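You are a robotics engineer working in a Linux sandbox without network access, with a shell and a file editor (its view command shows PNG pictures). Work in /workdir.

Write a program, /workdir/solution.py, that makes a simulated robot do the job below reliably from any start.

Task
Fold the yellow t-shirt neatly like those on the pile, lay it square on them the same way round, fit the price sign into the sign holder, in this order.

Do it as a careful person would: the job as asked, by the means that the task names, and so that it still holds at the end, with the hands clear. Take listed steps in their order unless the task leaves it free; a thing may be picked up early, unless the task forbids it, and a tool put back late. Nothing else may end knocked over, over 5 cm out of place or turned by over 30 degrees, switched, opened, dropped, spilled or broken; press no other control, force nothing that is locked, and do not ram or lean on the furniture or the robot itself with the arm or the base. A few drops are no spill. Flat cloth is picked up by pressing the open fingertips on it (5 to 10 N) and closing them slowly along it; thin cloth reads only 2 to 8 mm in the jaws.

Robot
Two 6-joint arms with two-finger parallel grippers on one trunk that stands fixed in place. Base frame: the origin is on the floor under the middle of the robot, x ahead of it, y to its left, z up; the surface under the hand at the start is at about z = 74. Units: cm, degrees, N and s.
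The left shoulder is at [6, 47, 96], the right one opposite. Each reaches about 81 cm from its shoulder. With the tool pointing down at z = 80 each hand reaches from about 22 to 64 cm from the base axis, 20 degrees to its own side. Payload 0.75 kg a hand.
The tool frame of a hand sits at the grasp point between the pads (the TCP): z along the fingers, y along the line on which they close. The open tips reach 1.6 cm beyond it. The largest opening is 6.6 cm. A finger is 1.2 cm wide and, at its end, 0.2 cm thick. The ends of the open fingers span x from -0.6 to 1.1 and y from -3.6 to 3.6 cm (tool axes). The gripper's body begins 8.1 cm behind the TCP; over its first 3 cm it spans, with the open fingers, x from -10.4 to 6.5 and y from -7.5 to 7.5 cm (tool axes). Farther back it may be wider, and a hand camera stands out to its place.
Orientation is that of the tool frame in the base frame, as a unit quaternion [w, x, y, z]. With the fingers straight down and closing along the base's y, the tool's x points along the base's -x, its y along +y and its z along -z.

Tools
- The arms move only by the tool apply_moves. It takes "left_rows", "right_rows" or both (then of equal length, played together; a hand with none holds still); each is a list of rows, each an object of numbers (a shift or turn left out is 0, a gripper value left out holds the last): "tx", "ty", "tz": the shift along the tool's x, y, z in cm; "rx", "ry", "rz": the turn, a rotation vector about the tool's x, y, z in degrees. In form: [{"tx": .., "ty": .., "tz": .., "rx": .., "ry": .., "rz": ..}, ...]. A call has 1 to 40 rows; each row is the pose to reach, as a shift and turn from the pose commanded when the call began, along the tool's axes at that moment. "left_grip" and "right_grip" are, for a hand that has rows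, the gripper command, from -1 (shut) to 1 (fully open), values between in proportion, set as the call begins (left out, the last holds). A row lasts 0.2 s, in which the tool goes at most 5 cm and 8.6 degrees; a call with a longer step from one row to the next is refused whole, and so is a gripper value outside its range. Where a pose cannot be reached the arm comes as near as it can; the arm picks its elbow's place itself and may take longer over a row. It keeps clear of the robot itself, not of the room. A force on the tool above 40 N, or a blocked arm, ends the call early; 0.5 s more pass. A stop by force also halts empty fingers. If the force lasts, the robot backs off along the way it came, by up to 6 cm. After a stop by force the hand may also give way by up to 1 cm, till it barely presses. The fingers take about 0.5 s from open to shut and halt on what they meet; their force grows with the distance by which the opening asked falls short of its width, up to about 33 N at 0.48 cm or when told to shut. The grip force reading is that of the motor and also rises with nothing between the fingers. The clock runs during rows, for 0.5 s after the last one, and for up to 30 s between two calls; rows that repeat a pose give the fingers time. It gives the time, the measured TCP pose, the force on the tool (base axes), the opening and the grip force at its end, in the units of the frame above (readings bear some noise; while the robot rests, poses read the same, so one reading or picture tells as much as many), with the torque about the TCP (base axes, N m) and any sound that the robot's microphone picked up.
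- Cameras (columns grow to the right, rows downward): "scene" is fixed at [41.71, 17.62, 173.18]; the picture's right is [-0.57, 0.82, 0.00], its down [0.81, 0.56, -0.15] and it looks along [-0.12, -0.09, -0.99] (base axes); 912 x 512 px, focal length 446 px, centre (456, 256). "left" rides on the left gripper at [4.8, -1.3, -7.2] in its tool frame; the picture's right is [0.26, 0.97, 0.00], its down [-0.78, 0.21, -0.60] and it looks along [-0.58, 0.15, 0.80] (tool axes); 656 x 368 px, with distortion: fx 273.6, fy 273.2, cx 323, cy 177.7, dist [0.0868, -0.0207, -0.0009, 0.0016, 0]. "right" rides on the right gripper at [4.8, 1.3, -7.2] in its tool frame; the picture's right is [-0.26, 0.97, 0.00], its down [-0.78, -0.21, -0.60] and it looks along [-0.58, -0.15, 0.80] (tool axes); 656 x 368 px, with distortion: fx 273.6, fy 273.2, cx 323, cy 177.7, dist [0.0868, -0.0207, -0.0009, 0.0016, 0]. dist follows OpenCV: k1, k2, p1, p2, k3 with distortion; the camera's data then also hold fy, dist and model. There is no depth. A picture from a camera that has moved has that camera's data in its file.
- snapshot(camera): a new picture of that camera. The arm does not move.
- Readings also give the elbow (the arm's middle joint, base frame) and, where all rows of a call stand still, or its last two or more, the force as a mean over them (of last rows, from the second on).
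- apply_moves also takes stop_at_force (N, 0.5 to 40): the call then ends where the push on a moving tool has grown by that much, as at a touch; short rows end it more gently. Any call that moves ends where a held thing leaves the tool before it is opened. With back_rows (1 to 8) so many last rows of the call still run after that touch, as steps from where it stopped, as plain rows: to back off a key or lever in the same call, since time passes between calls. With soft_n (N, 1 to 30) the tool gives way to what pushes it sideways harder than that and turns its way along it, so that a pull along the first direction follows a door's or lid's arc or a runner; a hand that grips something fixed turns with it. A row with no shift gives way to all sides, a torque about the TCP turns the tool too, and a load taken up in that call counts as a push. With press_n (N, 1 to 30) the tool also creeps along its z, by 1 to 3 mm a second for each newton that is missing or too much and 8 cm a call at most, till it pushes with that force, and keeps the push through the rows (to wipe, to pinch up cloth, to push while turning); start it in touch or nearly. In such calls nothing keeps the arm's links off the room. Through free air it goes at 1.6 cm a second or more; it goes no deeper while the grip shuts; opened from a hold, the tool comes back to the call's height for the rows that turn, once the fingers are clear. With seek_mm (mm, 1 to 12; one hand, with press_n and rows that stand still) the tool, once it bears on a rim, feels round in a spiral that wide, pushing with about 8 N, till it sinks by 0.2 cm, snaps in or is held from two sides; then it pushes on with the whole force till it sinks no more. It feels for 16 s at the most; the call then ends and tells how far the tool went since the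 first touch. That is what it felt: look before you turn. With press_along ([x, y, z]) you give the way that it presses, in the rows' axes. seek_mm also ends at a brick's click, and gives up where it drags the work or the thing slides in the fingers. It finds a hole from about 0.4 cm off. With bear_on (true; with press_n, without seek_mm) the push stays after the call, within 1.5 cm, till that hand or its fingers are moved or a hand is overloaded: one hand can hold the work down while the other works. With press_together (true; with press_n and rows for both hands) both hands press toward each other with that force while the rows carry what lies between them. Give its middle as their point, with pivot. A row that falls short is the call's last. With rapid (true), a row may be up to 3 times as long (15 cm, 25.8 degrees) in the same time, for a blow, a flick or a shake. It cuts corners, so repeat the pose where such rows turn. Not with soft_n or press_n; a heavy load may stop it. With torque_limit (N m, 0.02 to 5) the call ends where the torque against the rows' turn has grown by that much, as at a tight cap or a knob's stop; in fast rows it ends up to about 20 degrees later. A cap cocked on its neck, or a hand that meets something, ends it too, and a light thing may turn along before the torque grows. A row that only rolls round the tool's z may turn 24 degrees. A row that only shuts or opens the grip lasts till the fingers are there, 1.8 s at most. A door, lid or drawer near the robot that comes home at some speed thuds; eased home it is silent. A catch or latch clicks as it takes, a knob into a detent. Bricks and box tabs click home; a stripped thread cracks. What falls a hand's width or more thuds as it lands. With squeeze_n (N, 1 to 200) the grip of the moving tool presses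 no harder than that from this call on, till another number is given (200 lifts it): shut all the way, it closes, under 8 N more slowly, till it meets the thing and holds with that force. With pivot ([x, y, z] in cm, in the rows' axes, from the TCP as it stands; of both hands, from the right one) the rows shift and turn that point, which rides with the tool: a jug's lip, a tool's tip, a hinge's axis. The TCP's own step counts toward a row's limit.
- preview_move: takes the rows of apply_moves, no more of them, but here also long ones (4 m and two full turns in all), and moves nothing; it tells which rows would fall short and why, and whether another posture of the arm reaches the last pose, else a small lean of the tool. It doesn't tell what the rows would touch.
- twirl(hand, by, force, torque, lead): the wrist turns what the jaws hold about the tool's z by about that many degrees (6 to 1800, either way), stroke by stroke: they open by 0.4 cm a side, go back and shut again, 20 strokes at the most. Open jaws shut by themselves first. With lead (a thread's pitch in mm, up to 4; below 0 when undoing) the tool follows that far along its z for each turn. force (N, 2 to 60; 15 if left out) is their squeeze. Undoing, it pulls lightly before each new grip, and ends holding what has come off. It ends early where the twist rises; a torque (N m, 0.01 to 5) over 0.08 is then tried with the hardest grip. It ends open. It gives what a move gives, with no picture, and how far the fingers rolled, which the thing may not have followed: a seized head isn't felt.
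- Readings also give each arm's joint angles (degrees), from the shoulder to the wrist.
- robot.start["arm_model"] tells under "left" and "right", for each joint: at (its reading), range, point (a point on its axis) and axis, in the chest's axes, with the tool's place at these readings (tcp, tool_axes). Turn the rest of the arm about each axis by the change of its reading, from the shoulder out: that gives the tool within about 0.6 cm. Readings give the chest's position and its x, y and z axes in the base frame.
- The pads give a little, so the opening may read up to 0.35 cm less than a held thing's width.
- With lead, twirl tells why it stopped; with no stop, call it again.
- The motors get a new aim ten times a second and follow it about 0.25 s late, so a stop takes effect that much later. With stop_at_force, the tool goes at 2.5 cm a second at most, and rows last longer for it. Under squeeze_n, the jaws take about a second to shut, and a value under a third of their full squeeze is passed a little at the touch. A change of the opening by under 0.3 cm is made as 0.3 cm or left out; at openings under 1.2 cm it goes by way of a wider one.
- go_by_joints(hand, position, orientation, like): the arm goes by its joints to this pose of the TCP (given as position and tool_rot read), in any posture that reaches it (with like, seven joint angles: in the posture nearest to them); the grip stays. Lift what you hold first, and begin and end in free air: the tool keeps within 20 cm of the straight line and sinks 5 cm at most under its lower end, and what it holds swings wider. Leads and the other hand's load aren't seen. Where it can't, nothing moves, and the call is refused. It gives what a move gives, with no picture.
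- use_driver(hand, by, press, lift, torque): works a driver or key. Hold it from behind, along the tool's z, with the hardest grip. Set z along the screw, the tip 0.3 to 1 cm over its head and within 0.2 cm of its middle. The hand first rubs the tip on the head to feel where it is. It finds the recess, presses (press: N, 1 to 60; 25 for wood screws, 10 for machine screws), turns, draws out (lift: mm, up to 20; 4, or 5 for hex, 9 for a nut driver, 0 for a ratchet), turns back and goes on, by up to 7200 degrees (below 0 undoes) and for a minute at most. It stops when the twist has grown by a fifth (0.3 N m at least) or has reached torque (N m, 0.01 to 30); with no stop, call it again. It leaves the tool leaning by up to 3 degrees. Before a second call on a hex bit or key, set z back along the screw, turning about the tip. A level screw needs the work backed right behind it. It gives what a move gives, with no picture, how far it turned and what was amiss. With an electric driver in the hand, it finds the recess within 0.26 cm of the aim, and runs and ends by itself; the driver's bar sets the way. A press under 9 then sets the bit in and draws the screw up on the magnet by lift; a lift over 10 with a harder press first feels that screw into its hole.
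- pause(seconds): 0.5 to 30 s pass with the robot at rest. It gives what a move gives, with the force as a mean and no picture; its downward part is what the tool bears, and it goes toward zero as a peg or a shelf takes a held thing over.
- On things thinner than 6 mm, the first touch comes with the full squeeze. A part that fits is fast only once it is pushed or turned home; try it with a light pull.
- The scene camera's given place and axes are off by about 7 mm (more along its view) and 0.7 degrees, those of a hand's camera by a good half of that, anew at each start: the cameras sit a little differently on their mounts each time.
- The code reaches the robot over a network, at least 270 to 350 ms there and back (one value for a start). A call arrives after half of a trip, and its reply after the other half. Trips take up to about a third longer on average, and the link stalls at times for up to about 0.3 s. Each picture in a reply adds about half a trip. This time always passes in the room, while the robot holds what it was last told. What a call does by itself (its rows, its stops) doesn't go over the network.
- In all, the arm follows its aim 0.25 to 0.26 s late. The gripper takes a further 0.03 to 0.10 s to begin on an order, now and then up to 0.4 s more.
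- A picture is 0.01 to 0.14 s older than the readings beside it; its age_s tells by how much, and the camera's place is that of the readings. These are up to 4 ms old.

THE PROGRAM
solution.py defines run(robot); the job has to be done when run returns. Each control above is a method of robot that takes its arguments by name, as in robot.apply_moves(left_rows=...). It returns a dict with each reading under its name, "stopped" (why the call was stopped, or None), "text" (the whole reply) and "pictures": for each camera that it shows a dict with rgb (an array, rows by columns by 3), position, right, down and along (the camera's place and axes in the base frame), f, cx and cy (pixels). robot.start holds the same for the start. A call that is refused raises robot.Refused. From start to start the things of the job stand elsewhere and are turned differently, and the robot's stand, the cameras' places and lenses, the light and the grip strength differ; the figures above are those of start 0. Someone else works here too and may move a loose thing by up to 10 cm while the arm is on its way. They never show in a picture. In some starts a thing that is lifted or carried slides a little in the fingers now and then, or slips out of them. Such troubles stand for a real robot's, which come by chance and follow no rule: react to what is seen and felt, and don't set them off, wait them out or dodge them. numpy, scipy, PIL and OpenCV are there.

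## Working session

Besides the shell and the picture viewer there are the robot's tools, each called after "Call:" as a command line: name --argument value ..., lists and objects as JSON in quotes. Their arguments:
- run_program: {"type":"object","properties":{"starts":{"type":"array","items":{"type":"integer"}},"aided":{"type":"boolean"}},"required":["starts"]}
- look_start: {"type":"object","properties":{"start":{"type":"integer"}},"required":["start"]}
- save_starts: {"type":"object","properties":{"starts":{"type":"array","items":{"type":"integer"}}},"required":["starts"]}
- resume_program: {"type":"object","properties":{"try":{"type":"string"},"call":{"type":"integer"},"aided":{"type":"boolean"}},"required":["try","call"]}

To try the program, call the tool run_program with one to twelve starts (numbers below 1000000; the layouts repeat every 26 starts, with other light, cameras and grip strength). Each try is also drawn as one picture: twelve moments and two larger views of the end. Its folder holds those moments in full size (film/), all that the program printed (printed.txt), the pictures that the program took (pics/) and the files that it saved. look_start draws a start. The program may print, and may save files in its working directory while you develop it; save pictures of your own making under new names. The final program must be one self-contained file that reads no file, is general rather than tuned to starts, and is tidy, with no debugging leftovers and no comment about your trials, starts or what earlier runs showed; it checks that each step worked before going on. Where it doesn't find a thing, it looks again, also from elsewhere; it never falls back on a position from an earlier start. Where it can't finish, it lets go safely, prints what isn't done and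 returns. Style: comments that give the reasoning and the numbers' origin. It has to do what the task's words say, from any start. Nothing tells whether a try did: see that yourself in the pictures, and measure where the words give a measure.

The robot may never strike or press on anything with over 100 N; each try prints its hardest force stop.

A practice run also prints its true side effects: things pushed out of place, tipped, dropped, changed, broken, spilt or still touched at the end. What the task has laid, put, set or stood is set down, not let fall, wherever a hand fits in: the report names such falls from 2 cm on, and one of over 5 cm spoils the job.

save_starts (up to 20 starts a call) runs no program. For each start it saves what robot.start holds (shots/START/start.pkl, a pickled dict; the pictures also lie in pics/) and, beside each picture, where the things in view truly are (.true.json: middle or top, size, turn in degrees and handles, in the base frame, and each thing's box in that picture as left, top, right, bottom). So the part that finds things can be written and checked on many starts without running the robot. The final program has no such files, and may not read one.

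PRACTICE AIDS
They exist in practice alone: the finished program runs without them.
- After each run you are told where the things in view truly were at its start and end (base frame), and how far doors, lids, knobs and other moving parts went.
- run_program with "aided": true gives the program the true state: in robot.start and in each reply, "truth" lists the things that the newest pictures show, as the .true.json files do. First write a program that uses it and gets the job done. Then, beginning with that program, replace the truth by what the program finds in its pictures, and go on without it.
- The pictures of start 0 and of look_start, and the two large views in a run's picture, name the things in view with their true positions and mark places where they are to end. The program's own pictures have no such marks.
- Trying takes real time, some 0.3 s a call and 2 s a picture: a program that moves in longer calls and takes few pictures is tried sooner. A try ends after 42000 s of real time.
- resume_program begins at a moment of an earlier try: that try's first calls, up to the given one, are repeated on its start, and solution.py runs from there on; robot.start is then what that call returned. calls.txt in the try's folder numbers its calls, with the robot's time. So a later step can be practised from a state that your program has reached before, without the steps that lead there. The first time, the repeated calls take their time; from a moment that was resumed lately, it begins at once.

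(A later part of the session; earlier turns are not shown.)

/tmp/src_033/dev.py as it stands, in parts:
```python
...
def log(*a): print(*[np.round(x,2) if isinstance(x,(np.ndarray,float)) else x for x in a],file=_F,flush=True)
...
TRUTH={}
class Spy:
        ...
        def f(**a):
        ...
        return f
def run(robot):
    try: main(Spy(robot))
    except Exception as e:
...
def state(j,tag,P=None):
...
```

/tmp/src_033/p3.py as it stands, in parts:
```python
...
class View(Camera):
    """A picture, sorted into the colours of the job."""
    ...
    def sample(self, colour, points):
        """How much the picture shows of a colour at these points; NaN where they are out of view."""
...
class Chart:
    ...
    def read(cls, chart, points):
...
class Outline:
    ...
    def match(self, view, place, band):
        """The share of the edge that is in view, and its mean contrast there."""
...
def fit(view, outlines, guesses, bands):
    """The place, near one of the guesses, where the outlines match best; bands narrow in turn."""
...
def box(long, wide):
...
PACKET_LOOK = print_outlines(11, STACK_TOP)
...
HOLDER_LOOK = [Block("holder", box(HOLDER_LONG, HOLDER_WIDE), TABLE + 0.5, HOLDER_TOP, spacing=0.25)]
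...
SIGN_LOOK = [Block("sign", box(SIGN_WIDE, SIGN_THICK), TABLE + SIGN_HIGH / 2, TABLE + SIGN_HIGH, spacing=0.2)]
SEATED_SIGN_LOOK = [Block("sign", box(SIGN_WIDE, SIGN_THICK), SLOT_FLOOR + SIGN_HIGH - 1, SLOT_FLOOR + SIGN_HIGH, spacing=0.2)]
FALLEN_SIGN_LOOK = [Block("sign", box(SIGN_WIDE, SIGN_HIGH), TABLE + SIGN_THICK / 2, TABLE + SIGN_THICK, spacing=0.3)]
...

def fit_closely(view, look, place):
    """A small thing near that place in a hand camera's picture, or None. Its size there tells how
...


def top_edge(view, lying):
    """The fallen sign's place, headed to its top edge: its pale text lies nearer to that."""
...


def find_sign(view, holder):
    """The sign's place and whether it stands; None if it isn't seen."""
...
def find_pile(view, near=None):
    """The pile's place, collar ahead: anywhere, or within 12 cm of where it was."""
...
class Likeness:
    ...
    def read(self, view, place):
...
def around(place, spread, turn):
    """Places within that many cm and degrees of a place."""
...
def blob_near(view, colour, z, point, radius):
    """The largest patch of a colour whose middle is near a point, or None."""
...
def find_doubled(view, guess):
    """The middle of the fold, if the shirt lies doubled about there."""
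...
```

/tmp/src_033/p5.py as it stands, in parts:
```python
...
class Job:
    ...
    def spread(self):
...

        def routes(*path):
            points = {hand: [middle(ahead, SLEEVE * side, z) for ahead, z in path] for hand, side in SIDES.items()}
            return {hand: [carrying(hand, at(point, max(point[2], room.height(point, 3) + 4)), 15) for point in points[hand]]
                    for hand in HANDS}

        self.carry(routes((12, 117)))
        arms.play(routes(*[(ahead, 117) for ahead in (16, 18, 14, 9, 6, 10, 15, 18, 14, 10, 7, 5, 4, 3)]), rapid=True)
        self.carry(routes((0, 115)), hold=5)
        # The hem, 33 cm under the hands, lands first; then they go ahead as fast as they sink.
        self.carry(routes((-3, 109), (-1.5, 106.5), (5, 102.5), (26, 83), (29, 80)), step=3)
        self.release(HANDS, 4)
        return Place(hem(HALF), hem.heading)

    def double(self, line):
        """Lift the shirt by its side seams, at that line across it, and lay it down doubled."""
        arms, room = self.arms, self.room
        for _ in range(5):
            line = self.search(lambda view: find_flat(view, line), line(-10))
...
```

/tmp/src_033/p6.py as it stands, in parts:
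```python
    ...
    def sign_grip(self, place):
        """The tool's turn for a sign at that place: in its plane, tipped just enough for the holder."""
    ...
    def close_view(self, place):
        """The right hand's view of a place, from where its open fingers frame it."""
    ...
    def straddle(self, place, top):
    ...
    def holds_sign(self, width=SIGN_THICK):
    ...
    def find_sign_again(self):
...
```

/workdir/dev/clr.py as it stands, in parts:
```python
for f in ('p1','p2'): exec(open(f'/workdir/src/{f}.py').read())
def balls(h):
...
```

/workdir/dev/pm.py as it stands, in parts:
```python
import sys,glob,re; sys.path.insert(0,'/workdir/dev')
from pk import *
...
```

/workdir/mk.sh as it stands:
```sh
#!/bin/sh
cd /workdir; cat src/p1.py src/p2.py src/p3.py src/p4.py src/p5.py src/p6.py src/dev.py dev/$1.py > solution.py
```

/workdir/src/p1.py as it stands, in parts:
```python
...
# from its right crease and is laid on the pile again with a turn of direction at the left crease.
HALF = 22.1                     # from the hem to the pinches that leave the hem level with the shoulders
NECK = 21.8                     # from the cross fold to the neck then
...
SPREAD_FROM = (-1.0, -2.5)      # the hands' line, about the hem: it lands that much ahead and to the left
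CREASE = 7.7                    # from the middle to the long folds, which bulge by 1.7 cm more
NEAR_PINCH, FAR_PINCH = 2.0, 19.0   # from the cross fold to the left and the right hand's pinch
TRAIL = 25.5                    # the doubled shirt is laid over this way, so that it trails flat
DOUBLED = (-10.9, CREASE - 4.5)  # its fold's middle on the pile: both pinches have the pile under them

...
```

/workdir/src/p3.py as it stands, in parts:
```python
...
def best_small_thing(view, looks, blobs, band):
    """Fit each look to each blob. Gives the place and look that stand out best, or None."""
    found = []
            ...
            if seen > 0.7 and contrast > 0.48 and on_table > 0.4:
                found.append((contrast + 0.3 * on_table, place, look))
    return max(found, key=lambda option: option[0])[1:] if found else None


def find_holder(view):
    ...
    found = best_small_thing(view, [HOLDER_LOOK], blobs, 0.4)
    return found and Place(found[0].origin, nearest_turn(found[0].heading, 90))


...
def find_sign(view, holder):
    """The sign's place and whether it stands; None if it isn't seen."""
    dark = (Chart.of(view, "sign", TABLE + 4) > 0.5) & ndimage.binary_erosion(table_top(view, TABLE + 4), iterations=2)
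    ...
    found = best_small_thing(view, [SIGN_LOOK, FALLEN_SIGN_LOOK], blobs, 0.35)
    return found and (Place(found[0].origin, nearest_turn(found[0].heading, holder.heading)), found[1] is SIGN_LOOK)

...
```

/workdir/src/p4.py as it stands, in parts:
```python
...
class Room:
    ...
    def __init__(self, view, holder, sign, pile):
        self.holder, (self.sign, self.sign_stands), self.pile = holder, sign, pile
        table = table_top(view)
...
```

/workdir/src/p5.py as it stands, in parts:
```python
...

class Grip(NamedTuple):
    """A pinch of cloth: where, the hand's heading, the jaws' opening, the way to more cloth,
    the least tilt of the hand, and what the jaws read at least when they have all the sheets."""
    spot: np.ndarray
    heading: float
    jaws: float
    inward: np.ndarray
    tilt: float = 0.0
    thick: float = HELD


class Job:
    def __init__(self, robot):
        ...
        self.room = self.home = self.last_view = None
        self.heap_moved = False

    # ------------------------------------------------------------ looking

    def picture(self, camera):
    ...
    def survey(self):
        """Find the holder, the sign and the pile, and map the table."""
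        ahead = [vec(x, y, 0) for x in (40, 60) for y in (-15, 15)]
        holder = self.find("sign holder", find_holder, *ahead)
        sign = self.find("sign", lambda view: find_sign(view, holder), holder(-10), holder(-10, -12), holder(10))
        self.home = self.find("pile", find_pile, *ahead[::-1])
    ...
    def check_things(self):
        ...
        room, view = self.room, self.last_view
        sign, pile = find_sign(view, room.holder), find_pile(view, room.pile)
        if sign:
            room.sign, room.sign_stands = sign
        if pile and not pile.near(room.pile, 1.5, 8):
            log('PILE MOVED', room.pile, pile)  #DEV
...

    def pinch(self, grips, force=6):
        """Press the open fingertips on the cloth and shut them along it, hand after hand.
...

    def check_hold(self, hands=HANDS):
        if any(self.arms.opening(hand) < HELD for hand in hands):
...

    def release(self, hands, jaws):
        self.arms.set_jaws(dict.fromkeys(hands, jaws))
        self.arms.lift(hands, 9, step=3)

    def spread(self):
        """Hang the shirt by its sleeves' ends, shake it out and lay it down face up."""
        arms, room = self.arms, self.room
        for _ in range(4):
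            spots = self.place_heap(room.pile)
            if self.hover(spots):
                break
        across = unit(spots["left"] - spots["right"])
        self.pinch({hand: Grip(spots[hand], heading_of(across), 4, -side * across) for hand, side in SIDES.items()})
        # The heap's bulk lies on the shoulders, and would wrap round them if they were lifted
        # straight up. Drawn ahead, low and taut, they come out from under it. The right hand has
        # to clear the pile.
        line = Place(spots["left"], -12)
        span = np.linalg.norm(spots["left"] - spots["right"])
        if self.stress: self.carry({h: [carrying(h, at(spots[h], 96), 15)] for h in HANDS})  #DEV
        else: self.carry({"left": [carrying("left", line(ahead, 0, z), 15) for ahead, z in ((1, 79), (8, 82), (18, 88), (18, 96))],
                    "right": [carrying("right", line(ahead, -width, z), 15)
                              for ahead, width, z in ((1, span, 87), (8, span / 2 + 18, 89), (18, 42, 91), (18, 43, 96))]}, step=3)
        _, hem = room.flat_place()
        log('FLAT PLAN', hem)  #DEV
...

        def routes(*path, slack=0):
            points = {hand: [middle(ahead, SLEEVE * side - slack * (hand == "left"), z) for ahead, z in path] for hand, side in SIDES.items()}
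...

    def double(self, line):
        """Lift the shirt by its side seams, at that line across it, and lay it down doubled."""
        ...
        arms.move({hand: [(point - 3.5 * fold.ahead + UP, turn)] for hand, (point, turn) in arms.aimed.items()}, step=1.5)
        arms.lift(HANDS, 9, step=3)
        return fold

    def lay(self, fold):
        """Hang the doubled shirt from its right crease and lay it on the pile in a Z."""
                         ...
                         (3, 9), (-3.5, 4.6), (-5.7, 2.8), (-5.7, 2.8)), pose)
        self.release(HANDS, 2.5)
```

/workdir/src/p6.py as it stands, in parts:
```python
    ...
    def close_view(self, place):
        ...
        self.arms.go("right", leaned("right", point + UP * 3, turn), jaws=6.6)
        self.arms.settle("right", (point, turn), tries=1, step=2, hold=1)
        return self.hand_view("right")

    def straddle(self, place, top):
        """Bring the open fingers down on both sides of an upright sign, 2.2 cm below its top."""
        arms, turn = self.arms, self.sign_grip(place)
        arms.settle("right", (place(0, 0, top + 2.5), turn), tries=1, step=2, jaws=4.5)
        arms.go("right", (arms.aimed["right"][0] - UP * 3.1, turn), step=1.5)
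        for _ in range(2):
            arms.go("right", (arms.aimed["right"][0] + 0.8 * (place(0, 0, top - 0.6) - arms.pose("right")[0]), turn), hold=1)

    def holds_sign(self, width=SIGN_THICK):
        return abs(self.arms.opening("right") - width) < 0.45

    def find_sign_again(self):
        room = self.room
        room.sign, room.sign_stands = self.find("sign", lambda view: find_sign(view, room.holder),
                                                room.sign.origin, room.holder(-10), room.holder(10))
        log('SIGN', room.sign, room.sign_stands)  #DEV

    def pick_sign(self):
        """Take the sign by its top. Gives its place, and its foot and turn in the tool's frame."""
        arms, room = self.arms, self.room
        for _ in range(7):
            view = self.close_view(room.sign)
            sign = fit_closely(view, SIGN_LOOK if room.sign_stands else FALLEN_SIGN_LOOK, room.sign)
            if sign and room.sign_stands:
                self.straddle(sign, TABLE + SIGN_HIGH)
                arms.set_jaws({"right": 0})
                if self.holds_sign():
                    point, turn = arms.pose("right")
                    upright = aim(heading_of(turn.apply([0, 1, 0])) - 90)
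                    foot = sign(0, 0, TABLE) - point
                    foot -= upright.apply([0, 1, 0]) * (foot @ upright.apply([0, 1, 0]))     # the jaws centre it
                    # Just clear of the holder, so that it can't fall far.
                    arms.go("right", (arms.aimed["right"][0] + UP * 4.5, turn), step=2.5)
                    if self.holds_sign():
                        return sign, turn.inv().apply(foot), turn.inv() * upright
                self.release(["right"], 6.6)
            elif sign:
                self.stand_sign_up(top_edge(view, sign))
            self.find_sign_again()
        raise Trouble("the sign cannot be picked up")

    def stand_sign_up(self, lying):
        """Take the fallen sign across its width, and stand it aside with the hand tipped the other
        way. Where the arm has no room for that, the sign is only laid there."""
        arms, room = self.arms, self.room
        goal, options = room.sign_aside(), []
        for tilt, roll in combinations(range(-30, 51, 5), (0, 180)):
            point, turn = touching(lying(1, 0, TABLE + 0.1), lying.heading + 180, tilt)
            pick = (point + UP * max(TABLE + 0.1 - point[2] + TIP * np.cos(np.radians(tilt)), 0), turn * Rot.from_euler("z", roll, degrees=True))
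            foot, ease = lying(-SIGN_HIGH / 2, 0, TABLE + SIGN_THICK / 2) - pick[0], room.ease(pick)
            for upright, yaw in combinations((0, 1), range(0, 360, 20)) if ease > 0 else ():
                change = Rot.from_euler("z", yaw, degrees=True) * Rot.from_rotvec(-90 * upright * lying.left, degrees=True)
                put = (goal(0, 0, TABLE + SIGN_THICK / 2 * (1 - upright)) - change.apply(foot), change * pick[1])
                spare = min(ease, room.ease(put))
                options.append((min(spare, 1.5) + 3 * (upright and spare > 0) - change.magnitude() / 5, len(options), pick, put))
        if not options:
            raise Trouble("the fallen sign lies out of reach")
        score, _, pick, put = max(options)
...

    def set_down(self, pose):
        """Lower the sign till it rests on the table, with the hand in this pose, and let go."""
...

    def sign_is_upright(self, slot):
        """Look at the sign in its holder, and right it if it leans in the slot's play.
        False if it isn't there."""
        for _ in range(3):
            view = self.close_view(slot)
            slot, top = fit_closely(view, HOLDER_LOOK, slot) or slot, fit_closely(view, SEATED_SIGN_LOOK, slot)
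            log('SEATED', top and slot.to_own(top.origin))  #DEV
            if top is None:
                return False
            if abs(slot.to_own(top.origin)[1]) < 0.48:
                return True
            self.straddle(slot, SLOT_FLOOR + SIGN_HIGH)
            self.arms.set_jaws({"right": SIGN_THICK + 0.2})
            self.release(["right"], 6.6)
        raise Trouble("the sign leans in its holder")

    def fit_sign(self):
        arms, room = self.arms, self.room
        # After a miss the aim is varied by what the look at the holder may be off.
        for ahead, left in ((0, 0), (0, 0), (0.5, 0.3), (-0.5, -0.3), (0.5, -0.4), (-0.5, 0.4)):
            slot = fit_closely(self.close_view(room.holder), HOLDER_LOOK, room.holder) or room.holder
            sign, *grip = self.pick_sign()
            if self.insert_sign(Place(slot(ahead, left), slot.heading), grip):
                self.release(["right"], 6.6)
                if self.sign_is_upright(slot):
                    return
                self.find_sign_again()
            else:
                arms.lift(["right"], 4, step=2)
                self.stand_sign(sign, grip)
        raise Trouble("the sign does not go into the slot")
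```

```bash
cd /workdir; cp -r src /tmp/src_034; cat dev/ed.py; cat > /tmp/edit1.py <<'E'
import sys; sys.path.insert(0,'/workdir/dev')
from ed import *
sub('p1','HALF = 22.1  ','HALF = 22.35 ')
sub('p1','CREASE = 7.7 ','CREASE = 7.8 ')
sub('p1','NEAR_PINCH, FAR_PINCH = 2.0, 19.0','NEAR_PINCH, FAR_PINCH = 2.0, 19.7')
sub('p1','DOUBLED = (-10.9, CREASE - 4.5)','DOUBLED = (-11.2, CREASE - 4.5)')
between('p5','class Grip(NamedTuple):','class Job:','''class Grip(NamedTuple):
    """A pinch of cloth: where, the hand's heading, the jaws' opening, the way to more cloth,
    the least tilt of the hand, and its roll, which lowers the finger on its right."""
    spot: np.ndarray
    heading: float
    jaws: float
    inward: np.ndarray
    tilt: float = 0.0
    roll: float = 0.0


''')
sub('p5','''        self.heap_moved = False

''','''        self.heap_moved = False
        self.taken_at = {}          # for each hand that holds something, the pose it took it in

''')
between('p5','    def pinch(self, grips','    def check_hold(','''    def pinch(self, grips):
        """Press the open fingertips on the cloth and shut them along it, hand after hand.
        Gives the headings that the hands came to have."""
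        arms, headings = self.arms, {}
        for _ in range(3):
            poses = {}
            for hand, grip in grips.items():
                spot = at(grip.spot, self.room.height(grip.spot) + 0.3)
                headings[hand], tilt = level(hand, spot, grip.heading, grip.tilt)
                poses[hand] = swung(touching(spot, headings[hand], tilt), spot, way(headings[hand]), grip.roll)
            arms.touch_down(poses, {hand: grip.jaws for hand, grip in grips.items()})
            for hand in grips:
                arms.press(hand, 6)
                if grips[hand].roll: self.picture(hand)  #DEV
                arms.set_jaws({hand: 1.3}, **arms.pressing(hand, 6))
                self.shut_on_cloth(hand)
            self.taken_at.update(poses)
            # After a miss the fingers try again farther in.
            grips = {hand: grip._replace(spot=grip.spot + 1.2 * grip.inward)
                     for hand, grip in grips.items() if arms.opening(hand) < HELD}
            if not grips:
                return headings
            arms.set_jaws({hand: grip.jaws for hand, grip in grips.items()})
        raise Trouble("the fingers get no hold of the cloth")

    def shut_on_cloth(self, hand):
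        """Jaws that meet cloth slowly halt at a few newtons; eased and shut anew, they grip fully."""
        arms = self.arms
        point, turn = arms.aimed[hand]
        arms.play({hand: [(point - 0.3 * UP, turn)]}, {hand: 0})
        out = [(arms.opening(hand), arms.reply[hand + "_grip_force"])]  #DEV
        for ease in (0.1, 0.1, 0.3):
            if arms.reply[hand + "_grip_force"] > 14:
                break
            arms.set_jaws({hand: arms.opening(hand) + ease})
            arms.set_jaws({hand: 0})
            out.append((arms.opening(hand), arms.reply[hand + "_grip_force"]))  #DEV
        log('GRIP', hand, out)  #DEV

''')
between('p5','    def release(self, hands, jaws):','    def spread(self):','''    def release(self, hands, jaws):
        self.arms.set_jaws(dict.fromkeys(hands, jaws))
        self.arms.lift(hands, 9, step=3)
        self.taken_at.clear()

    def let_go(self):
        """Put whatever is held back where it was taken, and clear the hands."""
        arms = self.arms
        held = {hand: pose for hand, pose in self.taken_at.items()
                if arms.opening(hand) > HELD and arms.reply[hand + "_grip_force"] > 2}
        if held:
            arms.move({hand: [leaned(hand, at(point, max(arms.pose(hand)[0][2], point[2] + 5)), turn)]
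                       for hand, (point, turn) in held.items()}, step=3)
            arms.move({hand: [(point + UP, turn)] for hand, (point, turn) in held.items()}, step=2, stop_at_force=15)
            self.release(list(held), 6.6)
        arms.park()

''')
between('p5','        if self.stress: self.carry','        _, hem = room.flat_place()','''        self.carry({"left": [carrying("left", line(ahead, 0, z), 15) for ahead, z in ((1, 79), (8, 82), (18, 88), (18, 96))],
                    "right": [carrying("right", line(ahead, -width, z), 15)
                              for ahead, width, z in ((1, span, 87), (8, span / 2 + 18, 89), (18, 42, 91), (18, 43, 96))]}, step=3)
''')
between('p5','        def routes(*path, slack=0):','    def double(self','''        def routes(*path):
            points = {hand: [middle(ahead, SLEEVE * side, z) for ahead, z in path] for hand, side in SIDES.items()}
            return {hand: [carrying(hand, at(point, max(point[2], room.height(point, 3) + 4)), 15) for point in points[hand]]
                    for hand in HANDS}

        self.carry(routes((12, 117)))
        arms.play(routes(*[(ahead, 117) for ahead in (16, 18, 14, 9, 6, 10, 15, 18, 14, 10, 7, 5, 4, 3)]), rapid=True)
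        self.carry(routes((0, 115)), hold=5)
        self.hang(middle, 'first')  #DEV
        # The hem hangs 26 to 33 cm under the hands. It has to land early in either case, for cloth
        # that is still slack at the end falls back over the chest in a roll.
        self.carry(routes((-3, 109), (-1.5, 106), (1.5, 99.5), (9, 94), (26, 83), (29.5, 80)), step=3)
        self.scene()  #DEV
        self.release(HANDS, 4)
        return Place(hem(HALF), hem.heading)

''')
sub('p5','''        arms.lift(HANDS, 9, step=3)
        return fold
''','''        self.release(HANDS, 2.5)
        return fold
''')
s=open('/workdir/src/p5.py').read(); s=s[:s.index('    def lay(self, fold):')]
s+='''    def has_hem(self, fold):
        """Raise the right hand in an arc about the left one. If it holds the hem as well as the
        shoulder, that draws the hem's left corner in, and bare table shows where it lay."""
        arms = self.arms
        point, turn = arms.aimed["right"]
        corner = fold.to_base(combinations(np.arange(17, 25, 0.25), np.arange(9, 20, 0.25), [TABLE]))
        corner = corner[self.last_view.sample("cloth", corner) > 0.5]
        self.carry({"right": [leaned("right", point + UP * z - fold.ahead * back, turn) for z, back in ((5, 0.5), (10, 2))]}, step=2.5)
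        bared = np.sum(self.scene().sample("table", corner) > 0.5) / 16
        log('HEM', len(corner) / 16, bared, arms.opening("right"), arms.pose("right")[0] - point)  #DEV
        # Where the corner is out of view, the thickness tells: the shoulder alone reads 0.33 at most.
        if bared > 3 if len(corner) > 400 else arms.opening("right") > 0.35:
            return True
        self.carry({"right": [(point + UP * z - fold.ahead * back, turn) for z, back in ((4, 0.5), (0.6, 0))]}, step=2)
        return False

    def lay(self, fold):
        """Hang the doubled shirt from its right crease and lay it on the pile in a Z."""
        arms, pile = self.arms, self.room.pile
        for _ in range(4):
            fold = self.search(lambda view: find_doubled(view, fold), fold(11))
            if fold is None:
                raise Trouble("the shirt does not lie neatly doubled")
            # The left hand's fingers would slide off the pile's end.
            near = max(NEAR_PINCH, -9.7 - pile.to_own(fold.origin)[0])
            spots = {"right": fold(FAR_PINCH, -CREASE), "left": fold(near, -CREASE)}
            if self.hover(spots):
                break
        # The jaws close across the crease, which forms it. Fingers that both rest on the top sheets
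        # leave the hem behind; so the right hand is turned and rolled till one bears on the hem.
        far = Grip(spots["right"], fold.heading + 30, 6.6, -fold.ahead, 35, 5)
        far = far._replace(spot=far.spot - fold.ahead * self.spoil)  #DEV
        headings = self.pinch({"right": far, "left": Grip(spots["left"], fold.heading - 15, 4, fold.ahead, 45)})
        along = {hand: fold.to_own(arms.tip(hand))[0] for hand in HANDS}
        log('HELD AT', *[fold.to_own(self.arms.tip(hand)) for hand in HANDS])  #DEV
        for ahead, left in ((0.5, -0.7), (-0.9, -1.2), (1.2, -1)):
            if self.has_hem(fold):
                break
            arms.set_jaws({"right": far.jaws})
            headings.update(self.pinch({"right": far._replace(spot=fold(FAR_PINCH + ahead, left - CREASE))}))
            along["right"] = fold.to_own(arms.tip("right"))[0]

        def pose(hand, point):
            # A hand that twisted would pleat the cloth.
            return carrying(hand, point, 35 if hand == "right" else 50, headings[hand] - bearing(hand, point))

        def stages(*path):
            # The fold's end hangs lower than the collar's, which the left hand makes up for.
            return [{hand: pile(along[hand] - 11.4, left, PILE_TOP + z + (hand == "left") * min(z / 6, 2.2)) for hand in HANDS}
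                    for left, z in path]

        self.carry({hand: [pose(hand, fold(along[hand], -CREASE, PILE_TOP + 13))] for hand in HANDS}, step=2.5, hold=1)
        self.carry({hand: [pose(hand, stage[hand]) for stage in stages((-1, 25), (-5.8, 40))] for hand in HANDS}, step=3.5, hold=2)
        # The left sleeve and flap go down leftward, the front back over them, the right flap under it.
        self.lead(stages((-5.8, 36), (-5.8, 31.5), (-2.6, 27), (1.7, 22.7), (6.2, 18.2), (10.2, 13.2), (10.2, 13.2),
                         (7.5, 12), (3.5, 9.5), (-3, 4.8), (-5.3, 2.9), (-5.3, 2.9)), pose)
        self.release(HANDS, 2.5)

    def fold_shirt(self):
        room = self.room
        cost, stroke = room.plan(self.home)
        if room.with_things(sign=room.sign_aside()).plan(self.home)[0] < cost - 4:
            self.stand_sign(room.sign_aside(), self.pick_sign()[1])
            cost, stroke = room.plan(self.home)
        if stroke:
            self.place_heap(stroke.pile)
        self.bring_pile()
        self.lay(self.double(self.spread()))
        state(self, 'laid', room.pile)  #DEV
        self.inspect()  #DEV
        if not self.search(lambda view: packet_is_neat(view, room.pile) or None, room.pile.origin):
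            raise Trouble("the shirt does not lie neatly folded and square on the pile")
'''
open('/workdir/src/p5.py','w').write(s)
s=open('/workdir/src/p3.py').read()
s+='''

def packet_is_neat(view, pile):
    """Whether the print is on top as on the pile, and no cloth juts out beyond the pile's box."""
    chest = fit(view, PACKET_LOOK, around(pile, 4, 12), (2, 1, 0.5))
    seen, contrast = PACKET_LOOK[1].match(view, chest, 1)
    cloth = blob_near(view, "cloth", PILE_TOP + 1, pile.origin, 10)
    if cloth is None or seen < 0.5 or contrast < 0.25:
        return False
    juts = np.percentile(pile.outside(cloth, PILE_LONG, PILE_WIDE), 99.7)
    log('PACKET', pile.to_own(chest.origin)[:2], chest.heading - pile.heading, contrast, juts)  #DEV
    return pile.near(chest, 2.5, 15) and juts < 2.5
'''
open('/workdir/src/p3.py','w').write(s)
between('p3','def fit_closely(','def top_edge(','''def fit_closely(view, place, *looks):
    """A small thing near that place in a hand camera's picture: its place and the look that fits
    it best, or twice None. Its size there tells how far behind its given place the camera is."""
    guesses = [Place(place(ahead, left), place.heading) for ahead in np.arange(-2, 2.1) for left in np.arange(-2, 2.1, 0.5)]
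    found = []
    for look in looks:
        for back in np.arange(-1, 3.1, 0.5):
            moved = copy.copy(view)
            moved.position = view.position - back * view.axes[2]
            place = fit(moved, look, guesses, (0.6, 0.3, 0.15))
            seen, contrast = look[0].match(moved, place, 0.3)
            if seen > 0.5 and contrast > 0.28:
                found.append((contrast, len(found), place, look))
    log('CLOSE', [(round(float(f[0]), 2), f[1], f[2], looks.index(f[3])) for f in sorted(found)[-1:]])  #DEV
    return max(found)[2:] if found else (None, None)


''')
E
sed -n 1,20p dev/e24.py | cut -c1-220; grep -n "def knock" -A12 dev/e24.py
```

```text
def sub(f,a,b,n=1):
    s=open(f).read(); assert s.count(a)>=1,(f,a[:50]); open(f,'w').write(s.replace(a,b,n))
def between(f,a,b,new):
    s=open(f).read(); i=s.index(a); j=s.index(b,i) if b else len(s); open(f,'w').write(s[:i]+new+s[j:])

def knock(j,k):
    a,s=j.arms,j.room.sign; d=s.left*k
    p=[radial('right',at(s.origin+d*t,z)) for t,z in((-2.5,88),(-2.5,80.3),(2.3,80.3),(2.3,88))]
    a.go('right',p[0],jaws=0); a.settle('right',p[1],tries=1,step=2); l=a.lag('right'); a.go('right',(p[2][0]-l,p[2][1]),step=.7); a.go('right',p[3]); j.find_sign_again()
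def main(robot):
    j=Job(robot); j.arms.park(); j.calibrate(); j.survey(); room=j.room
    cost,stroke=room.plan(j.home)
    if room.with_things(sign=room.sign_aside()).plan(j.home)[0]<cost-4:
        j.stand_sign(room.sign_aside(),j.pick_sign()[1:]); cost,stroke=room.plan(j.home)
    if stroke: j.place_heap(stroke.pile)
    j.bring_pile()
    try:
        hem=j.spread(); fold=j.double(hem); j.lay(fold)
        v=state(j,'laid',room.pile)
    except Trouble as e:
        log('TROUBLE',e); print(e); j.arms.set_jaws(dict.fromkeys(HANDS,4)); j.arms.park()
    try: j.return_pile(); state(j,'home',room.pile)
    except Trouble as e:
        log('TROUBLE',e); print(e)
2:def knock(j,k):
3-    a,s=j.arms,j.room.sign; d=s.left*k
4-    p=[radial('right',at(s.origin+d*t,z)) for t,z in((-2.5,88),(-2.5,80.3),(2.3,80.3),(2.3,88))]
5-    a.go('right',p[0],jaws=0); a.settle('right',p[1],tries=1,step=2); l=a.lag('right'); a.go('right',(p[2][0]-l,p[2][1]),step=.7); a.go('right',p[3]); j.find_sign_again()
6-def main(robot):
7-    j=Job(robot); j.arms.park(); j.calibrate(); j.survey(); room=j.room
8-    cost,stroke=room.plan(j.home)
9-    if room.with_things(sign=room.sign_aside()).plan(j.home)[0]<cost-4:
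10-        j.stand_sign(room.sign_aside(),j.pick_sign()[1:]); cost,stroke=room.plan(j.home)
11-    if stroke: j.place_heap(stroke.pile)
12-    j.bring_pile()
13-    try:
14-        hem=j.spread(); fold=j.double(hem); j.lay(fold)
```

```bash
cd /workdir; cat > dev/ed.py <<'E'
def P(f): return f if '/' in f else f'/workdir/src/{f}.py'
def sub(f,a,b,n=1):
    f=P(f); s=open(f).read(); assert s.count(a)>=1,(f,a[:50]); open(f,'w').write(s.replace(a,b,n))
def between(f,a,b,new):
    f=P(f); s=open(f).read(); i=s.index(a); j=s.index(b,i) if b else len(s); open(f,'w').write(s[:i]+new+s[j:])
E
python3 /tmp/edit1.py && cat > /tmp/edit2.py <<'E'
import sys; sys.path.insert(0,'/workdir/dev')
from ed import *
sub('p6','''        self.arms.settle("right", (point, turn), tries=1, step=2, hold=1)
''','''        self.arms.settle("right", (point, turn), tries=2, step=2, hold=1)
''')
between('p6','    def straddle(','    def holds_sign','''    def straddle(self, place, top):
        """Bring the open fingers down on both sides of an upright sign, 2.2 cm below its top.
        False if they meet something on the way."""
        arms, turn = self.arms, self.sign_grip(place)
        arms.settle("right", (place(0, 0, top + 4), turn), step=2, jaws=5)
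        for z in (top + 1.5, top - 0.6, top - 0.6):
            miss = place(0, 0, z) - arms.pose("right")[0]
            if not arms.go("right", (arms.aimed["right"][0] + 0.9 * miss, turn), step=1, hold=1, stop_at_force=18):
                return False
        return np.linalg.norm(place(0, 0, top - 0.6) - arms.pose("right")[0]) < 1

    def shut_on_sign(self):
        self.arms.set_jaws({"right": 0})
        self.taken_at["right"] = self.arms.pose("right")

''')
between('p6','    def pick_sign(','    def set_down','''    def pick_sign(self):
        """Take the sign by its top. Gives its place, and the grip: its foot and turn in the tool's frame."""
        arms, room = self.arms, self.room
        for _ in range(8):
            view = self.close_view(room.sign)
            sign, look = fit_closely(view, room.sign, SIGN_LOOK, FALLEN_SIGN_LOOK)
            if look is FALLEN_SIGN_LOOK:
                self.stand_sign_up(top_edge(view, sign))
            elif look is SIGN_LOOK:
                sign = Place(sign.origin, nearest_turn(sign.heading, room.holder.heading))
                if self.straddle(sign, TABLE + SIGN_HIGH):
                    self.shut_on_sign()
                    point, turn = arms.pose("right")
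                    upright = aim(heading_of(turn.apply([0, 1, 0])) - 90)
                    foot = sign(0, 0, TABLE) - point
                    foot -= upright.apply([0, 1, 0]) * (foot @ upright.apply([0, 1, 0]))     # the jaws centre it
                    if self.holds_sign():
                        # Just clear of the holder, so that it can't fall far.
                        arms.go("right", (arms.aimed["right"][0] + UP * 4.5, turn), step=2.5)
                    if self.holds_sign():
                        return sign, (turn.inv().apply(foot), turn.inv() * upright)
                self.release(["right"], 6.6)
            self.find_sign_again()
        raise Trouble("the sign cannot be picked up")

    def stand_sign_up(self, lying):
        """Take the fallen sign across its width, and stand it aside with the hand tipped the other
        way. Where the arm has no room for that, the sign is laid there with its top toward the arm."""
        arms, room = self.arms, self.room
        goal, options = room.sign_aside(), []
        for tilt, roll in combinations(range(-30, 51, 5), (0, 180)):
            point, turn = touching(lying(1, 0, TABLE + 0.1), lying.heading + 180, tilt)
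            point = point + UP * max(TABLE + 0.1 - point[2] + TIP * np.cos(np.radians(tilt)), 0)
            pick = (point, turn * Rot.from_euler("z", roll, degrees=True))
            foot, ease = lying(-SIGN_HIGH / 2, 0, TABLE + SIGN_THICK / 2) - point, room.ease(pick)
            for upright, yaw in combinations((0, 1), range(0, 360, 20)) if ease > 0 else ():
                change = Rot.from_euler("z", yaw, degrees=True) * Rot.from_rotvec(-90 * upright * lying.left, degrees=True)
                put = (goal(0, 0, TABLE + SIGN_THICK / 2 * (1 - upright)) - change.apply(foot), change * pick[1])
                spare, askew = min(ease, room.ease(put)), abs(wrap(lying.heading + yaw + 180 - bearing("right", goal.origin)))
                if spare > 0:
                    options.append((min(spare, 1.5) + (3 if upright else -askew / 30) - change.magnitude() / 5, len(options), pick, put))
        if not options:
            raise Trouble("the fallen sign lies out of reach")
        score, _, pick, put = max(options)
        log('STAND UP', score, pick[0], pick[1].apply(UP), put[0], put[1].apply(UP))  #DEV
        arms.touch_down({"right": pick}, {"right": 6.6})
        self.shut_on_sign()
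        # If the jaws tip the sign onto its side, the same move still brings its top up.
        if self.holds_sign(SIGN_WIDE) or self.holds_sign():
            arms.go("right", *[leaned("right", at(point, 84), turn, 0.5) for point, turn in (pick, put)], step=3)
            self.set_down(put)
            room.sign = goal
        else:
            self.release(["right"], 6.6)

''')
between('p6','    def find_sign_again','    def pick_sign(','''    def find_sign_again(self):
        room = self.room
        room.sign = self.find("sign", lambda view: find_sign(view, room.holder), room.sign.origin, room.holder(-10), room.holder(10))
        log('SIGN', room.sign)  #DEV

''')
between('p6','    def sign_is_upright',None,'''    def sign_is_upright(self, slot):
        """Look at the sign in its holder, and right it if it leans in the slot's play.
        False if it isn't there."""
        for _ in range(4):
            view = self.close_view(slot)
            slot, top = fit_closely(view, slot, HOLDER_LOOK)[0] or slot, fit_closely(view, slot, SEATED_SIGN_LOOK)[0]
            log('SEATED', top and slot.to_own(top.origin))  #DEV
            if top is None:
                return False
            if abs(slot.to_own(top.origin)[1]) < 0.48:
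                return True
            if self.straddle(slot, SLOT_FLOOR + SIGN_HIGH):
                self.arms.set_jaws({"right": SIGN_THICK + 0.2})
            self.release(["right"], 6.6)
        raise Trouble("the sign leans in its holder")

    def fit_sign(self):
        arms, room = self.arms, self.room
        self.find_sign_again()
        # After a miss the aim is varied by what the look at the holder may be off.
        for ahead, left in ((0, 0), (0, 0), (0.5, 0.3), (-0.5, -0.3), (0.5, -0.4), (-0.5, 0.4)):
            slot = fit_closely(self.close_view(room.holder), room.holder, HOLDER_LOOK)[0] or room.holder
            sign, grip = self.pick_sign()
            if self.insert_sign(Place(slot(ahead, left), slot.heading), grip):
                self.release(["right"], 6.6)
                if self.sign_is_upright(slot):
                    return
                self.find_sign_again()
            else:
                arms.lift(["right"], 4, step=2)
                self.stand_sign(sign, grip)
        raise Trouble("the sign does not go into the slot")

    # ------------------------------------------------------------ the whole

    def attempt(self, what, step):
        """Carry out a step and clear the hands. If it fails, say what is not done, and why."""
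        try:
            step()
        except (Trouble, self.robot.Refused) as trouble:
            print(f"Not done: {what}; {trouble}.")
            log('TROUBLE', trouble)  #DEV
            return False
        finally:
            self.let_go()
        return True


def run(robot):
    job = Job(robot)
    if job.attempt("any part of the job", job.survey):
        # The pile goes back to its place, and the sign into its holder, even if the fold fails.
        done = [job.attempt("folding the t-shirt onto the pile", job.fold_shirt),
                job.attempt("putting the pile back in its place", job.return_pile),
                job.attempt("fitting the price sign", job.fit_sign)]
        if all(done):
            print("Done: the t-shirt lies folded on the pile, and the price sign is in its holder.")
''')
sub('p5','''        """Find the holder, the sign and the pile, and map the table."""
''','''        """Find the holder, the sign and the pile, and map the table."""
        self.arms.park()
        self.calibrate()
''')
sub('p5','''        sign, pile = find_sign(view, room.holder), find_pile(view, room.pile)
        if sign:
            room.sign, room.sign_stands = sign
''','''        room.sign, pile = find_sign(view, room.holder) or room.sign, find_pile(view, room.pile)
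''')
sub('p4','self.holder, (self.sign, self.sign_stands), self.pile = holder, sign, pile','self.holder, self.sign, self.pile = holder, sign, pile')
sub('p3','''    """The sign's place and whether it stands; None if it isn't seen."""''','''    """The place of the sign, standing or fallen; None if it isn't seen."""''')
sub('p3','''    return found and (Place(found[0].origin, nearest_turn(found[0].heading, holder.heading)), found[1] is SIGN_LOOK)''','''    return found and Place(found.origin, nearest_turn(found.heading, holder.heading))''')
sub('p3','''    return found and Place(found[0].origin, nearest_turn(found[0].heading, 90))''','''    return found and Place(found.origin, nearest_turn(found.heading, 90))''')
sub('p3','Gives the place and look that stand out best, or None.','Gives the place that stands out best, or None.')
sub('p3','''found.append((contrast + 0.3 * on_table, place, look))
    return max(found, key=lambda option: option[0])[1:] if found else None''','''found.append((contrast + 0.3 * on_table, len(found), place))
    return max(found)[2] if found else None''')
sub('p3','''    guesses = [Place(place(ahead, left), place.heading) for ahead in np.arange(-2, 2.1) for left in np.arange(-2, 2.1, 0.5)]
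    found = []
    for look in looks:
''','''    found = []
    for look in looks:
        turns = range(-30, 46, 15) if look is FALLEN_SIGN_LOOK else [0]
        guesses = [Place(near(ahead, left), near.heading + turn)
                   for ahead, left, turn in combinations(range(-2, 3), np.arange(-2, 2.1, 0.5), turns)]
''')
sub('p3','def fit_closely(view, place, *looks):','def fit_closely(view, near, *looks):')
sub('src/dev.py','''def run(robot):
    try: main(Spy(robot))''','''_run=run
def run(robot):
    try: main(Spy(robot))''')
E
python3 /tmp/edit2.py; grep -n "sign_stands" src/*.py dev/mock.py
cat > dev/e26.py <<'E'

def hang(self,middle,tag):
    a=self.arms; self.scene(); t=TRUTH['yellow t-shirt'][0]
    c=(a.tip('left')+a.tip('right'))/2; P=Place(c,middle.heading); q=P.to_own(np.array(t['own_corners']+[t['neck']]))-UP*c[2]
    log('HANG',tag,'lag %.1f'%((a.lag('left')-a.lag('right'))@middle.left),' '.join('%d,%d,%d'%tuple(np.round(x)) for x in q))
Job.hang=hang
def inspect(self):
    P=self.room.pile
    for h in HANDS:
        self.arms.go(h,radial(h,at(P.origin-way(bearing(h,P.origin))*21,90),30),jaws=6.6,hold=2); self.picture(h); log('SIDE',h); self.arms.park()
Job.inspect=inspect
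Job.spoil=property(lambda s:2.5*(int(abs(s.home.heading)*100)%4==0))
def main(robot):
    f=Job.survey
    def survey(s): f(s); log('MODE',s.spoil); J.append(s)
    J=[]; Job.survey=survey
    _run(robot); state(J[0],'end',J[0].room.pile)
E
./mk.sh e26; timeout 550 python3 dev/mock.py 3 19 2>&1 | tail -20
```

```text
Not done: folding the t-shirt onto the pile; the shirt does not lie neatly folded and square on the pile.
EXC TypeError('patch.<locals>.<lambda>() takes 3 positional arguments but 4 were given')
3 ok 246.2 ['TypeError: patch.<locals>.<lambda>() takes 3 positional arguments but 4 were given']
Not done: folding the t-shirt onto the pile; the shirt does not lie neatly folded and square on the pile.
EXC TypeError('patch.<locals>.<lambda>() takes 3 positional arguments but 4 were given')
19 ok 302.7 ['TypeError: patch.<locals>.<lambda>() takes 3 positional arguments but 4 were given']
```

```bash
cd /workdir; cat dev/mock.py
```

```text
"""kinematic dry run of solution.py: catches code errors and over-long rows"""
import sys,os,json,pickle,runpy,copy,numpy as np
from scipy.spatial.transform import Rotation as Rot
class Refused(Exception): pass
class Mock:
    Refused=Refused
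    def __init__(s,n):
        s.start=pickle.load(open(f'/workdir/shots/{n}/start.pkl','rb')); T={}
        for c in ('scene','left','right'):
            for t in json.load(open(f'/workdir/shots/{n}/pics/000_{c}.true.json'))['things']: T[(t['name'],str(t.get('centre')))]=t
        import glob; sys.path.insert(0,'/workdir/dev'); from tops import load
        for d in sorted(glob.glob(f'/workdir/runs/0[2-9][0-9]_start{n}')):
            F=sorted(glob.glob(d+'/pics/*_scene.png'))
            if int(d.split('/')[-1][:3]) in (23,24,25,26) and len(F)>1: s.start['pictures']['scene']=load(F[1])
        s.start['truth']=list(T.values()); s.st={k:v for k,v in s.start.items() if k not in('pictures','arm_model')}; s.st['text']=''
    def apply_moves(s,**k):
        st=s.st=dict(s.st); f=3 if k.get('rapid') else 1; L=set()
        for h in('left','right'):
            if h+'_rows' not in k: continue
            rows=k[h+'_rows']; assert 1<=len(rows)<=40; L.add(len(rows))
            q=st[h+'_tool_rot']; R=Rot.from_quat([*q[1:],q[0]]); t0=np.zeros(3); r0=Rot.identity()
            for r in rows:
                t=np.array([r.get(a,0) for a in('tx','ty','tz')]); rr=Rot.from_rotvec([r.get(a,0) for a in('rx','ry','rz')],degrees=True)
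                assert np.linalg.norm(t-t0)<=5*f+1e-3,('step',h,t-t0); assert np.degrees((r0.inv()*rr).magnitude())<=8.6*f+1e-3,('turn',h,np.degrees((r0.inv()*rr).magnitude()))
                t0,r0=t,rr
            st[h+'_position']=np.round(np.array(st[h+'_position'])+R.apply(t0),2).tolist(); q=(R*r0).as_quat(); st[h+'_tool_rot']=[q[3],*q[:3]]
            if h+'_grip' in k: assert -1<=k[h+'_grip']<=1; st[h+'_opening']=round(max(.75,(k[h+'_grip']+1)*3.3),2)
        assert len(L)==1; st['clock']=round(st['clock']+L.pop()*.2+.9,1)
        return dict(st,pictures={})
    def snapshot(s,camera): return dict(s.st,pictures={camera:s.start['pictures'][camera]})
    def go_by_joints(s,hand,position,orientation,like):
        s.st=dict(s.st); s.st[hand+'_position']=position; s.st[hand+'_tool_rot']=orientation; return dict(s.st,pictures={})
    def pause(s,seconds): return dict(s.st,pictures={})
def patch(G):
    Job,Place,fp=G['Job'],G['Place'],G['find_pile']
    G['find_flat']=lambda v,g:g; G['find_doubled']=lambda v,g:g
    G['find_pile']=lambda v,near=None: near or fp(v); G['Likeness'].find=lambda s,v,near: near; G['fit_closely']=lambda v,l,p:p
    sh,fs=Job.slide_heap,Job.find_shirt
    def slide(s,m,sp,goal):
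        cloth=s.find_shirt(); sh(s,m,sp,goal); r,l=sp['right'],sp['left']; s.fake=goal+Rot.from_euler('z',-100-G['heading_of'](r-l),degrees=True).apply(cloth-r)
    def find(s):
        if hasattr(s,'fake'): s.look_again(); return s.fake
        s.look_again(); return G['loose_cloth'](s.last_view,s.home)
    Job.slide_heap,Job.find_shirt=slide,find; Job.calibrate=lambda s:None; Job.disturbed=lambda s:False
if __name__=='__main__':
    os.makedirs('/tmp/mock',exist_ok=True); os.chdir('/tmp/mock')
    for n in sys.argv[1:]:
        m=Mock(int(n)); G={}; exec(compile(open('/workdir/solution.py').read(),'solution.py','exec'),G); patch(G); G['run'](m)
        print(n,'ok',m.st['clock'],[l.strip() for l in open('log.txt') if 'REACH' in l or 'Error' in l or 'GAP' in l] if os.path.exists('log.txt') else '')
```

```bash
cd /workdir; sed -i "s/G\['fit_closely'\]=lambda v,l,p:p/G['fit_closely']=lambda v,p,*l:(p,l[0])/; s/round(max(.75,(k\[h+'_grip'\]+1)\*3.3),2)/round(max(.8,(k[h+'_grip']+1)*3.3),2); st[h+'_grip_force']=20*(k[h+'_grip']<-.99)/" dev/mock.py; timeout 280 python3 dev/mock.py 19 2>&1 | tail -20; cat > /tmp/fs.py <<'E'
import sys,glob,re,pickle,time; sys.path.insert(0,'/workdir/dev')
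from pk import *
import pk
ok=0;n=0
for d in sorted(glob.glob('/workdir/runs/033_start*')):
    S=[s for s in pickle.load(open(d+'/snaps.pkl','rb')) if s['camera']=='right']; fs=sorted(glob.glob(d+'/pics/*_right.png'))[1:]
    if len(S)!=len(fs): print(d,len(S),len(fs)); continue
    for s,f in list(zip(S,fs))[:8]:
        t=s['truth'].get('price sign')
        if not t: continue
        t=t[0]; c=np.array(t['centre'])
        if c[2]>76.8 or np.linalg.norm(c[:2]-s['right_position'][:2])>5: continue
        v=View(load(f)); out=[]; t0=time.time()
        w,x,y,z=s['right_tool_rot']; hd=heading_of(Rot.from_quat([x,y,z,w]).apply([0,1,0]))-90
        pk.log=lambda *a:out.append(a[1])
        for look in (SIGN_LOOK,FALLEN_SIGN_LOOK): fit_closely(v,Place(c,hd),look)
        print(d[-2:],f[-13:-10],'z',c[2],[o[0][0] if o else None for o in out],'%.1fs'%(time.time()-t0))
E
timeout 280 python3 /tmp/fs.py
```

```text
Not done: folding the t-shirt onto the pile; the shirt does not lie neatly folded and square on the pile.
Not done: fitting the price sign; the sign does not go into the slot.
19 ok 520.9 []
53 126 z 74.6 [0.39, 0.73] 2.8s
53 144 z 74.6 [0.5, 0.83] 2.7s
53 163 z 76.5 [0.38, None] 2.7s
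53 200 z 76.5 [0.4, None] 2.6s
53 237 z 76.5 [0.38, None] 2.8s
55 180 z 74.6 [0.43, 0.71] 2.7s
55 195 z 74.6 [0.41, 0.71] 2.7s
55 210 z 74.6 [0.42, 0.72] 2.6s
55 225 z 74.6 [0.41, 0.71] 2.6s
55 240 z 74.6 [0.42, 0.71] 2.7s
55 255 z 74.6 [0.42, 0.71] 2.8s
55 270 z 74.6 [0.4, 0.71] 2.6s
56 228 z 74.6 [0.39, 0.73] 2.6s
56 246 z 74.6 [0.49, 0.74] 2.9s
56 263 z 74.6 [0.48, 0.75] 3.2s
56 280 z 74.6 [0.4, 0.75] 3.0s
56 298 z 74.6 [0.41, 0.76] 2.9s
56 316 z 74.6 [0.44, 0.74] 2.8s
56 333 z 74.6 [0.55, 0.85] 2.8s
58 171 z 76.5 [0.73, 0.29] 2.7s
59 181 z 74.6 [0.43, 0.75] 2.7s
59 197 z 74.6 [0.42, 0.77] 3.0s
59 212 z 74.6 [0.43, 0.75] 2.8s
59 229 z 74.6 [0.43, 0.77] 2.8s
59 245 z 74.6 [0.43, 0.76] 2.7s
59 262 z 74.6 [0.42, 0.76] 2.7s
59 278 z 74.6 [0.43, 0.77] 2.7s
62 172 z 74.6 [0.42, 0.84] 2.7s
62 189 z 74.6 [0.43, 0.89] 2.9s
62 206 z 74.6 [0.67, 0.91] 2.7s
62 223 z 74.6 [0.42, 0.9] 2.8s
62 240 z 74.6 [0.42, 0.91] 2.9s
62 257 z 74.6 [0.69, 0.91] 2.8s
62 273 z 74.6 [0.68, 0.91] 2.8s
67 025 z 76.5 [0.86, 0.3] 2.6s
67 211 z 76.5 [0.86, 0.3] 2.7s
70 026 z 76.5 [0.8, 0.31] 2.7s
70 224 z 76.5 [0.79, 0.33] 2.6s
72 188 z 74.6 [0.42, 0.85] 2.8s
72 206 z 74.6 [0.42, 0.86] 2.6s
72 224 z 76.5 [0.62, 0.29] 2.9s
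74 180 z 74.6 [0.44, 0.86] 2.7s
74 201 z 76.5 [0.79, 0.3] 2.6s
75 026 z 76.5 [0.8, 0.31] 2.6s
75 202 z 74.6 [0.52, 0.87] 2.8s
75 218 z 74.6 [0.53, 0.87] 2.7s
75 236 z 74.6 [0.53, 0.87] 2.7s
75 255 z 74.6 [0.39, 0.84] 2.8s
75 271 z 74.6 [0.53, 0.87] 2.7s
75 288 z 74.6 [0.53, 0.86] 2.7s
77 026 z 76.5 [0.79, 0.29] 2.7s
```

```bash
cd /workdir; ./mk.sh e26
```

```text
(no output)
```

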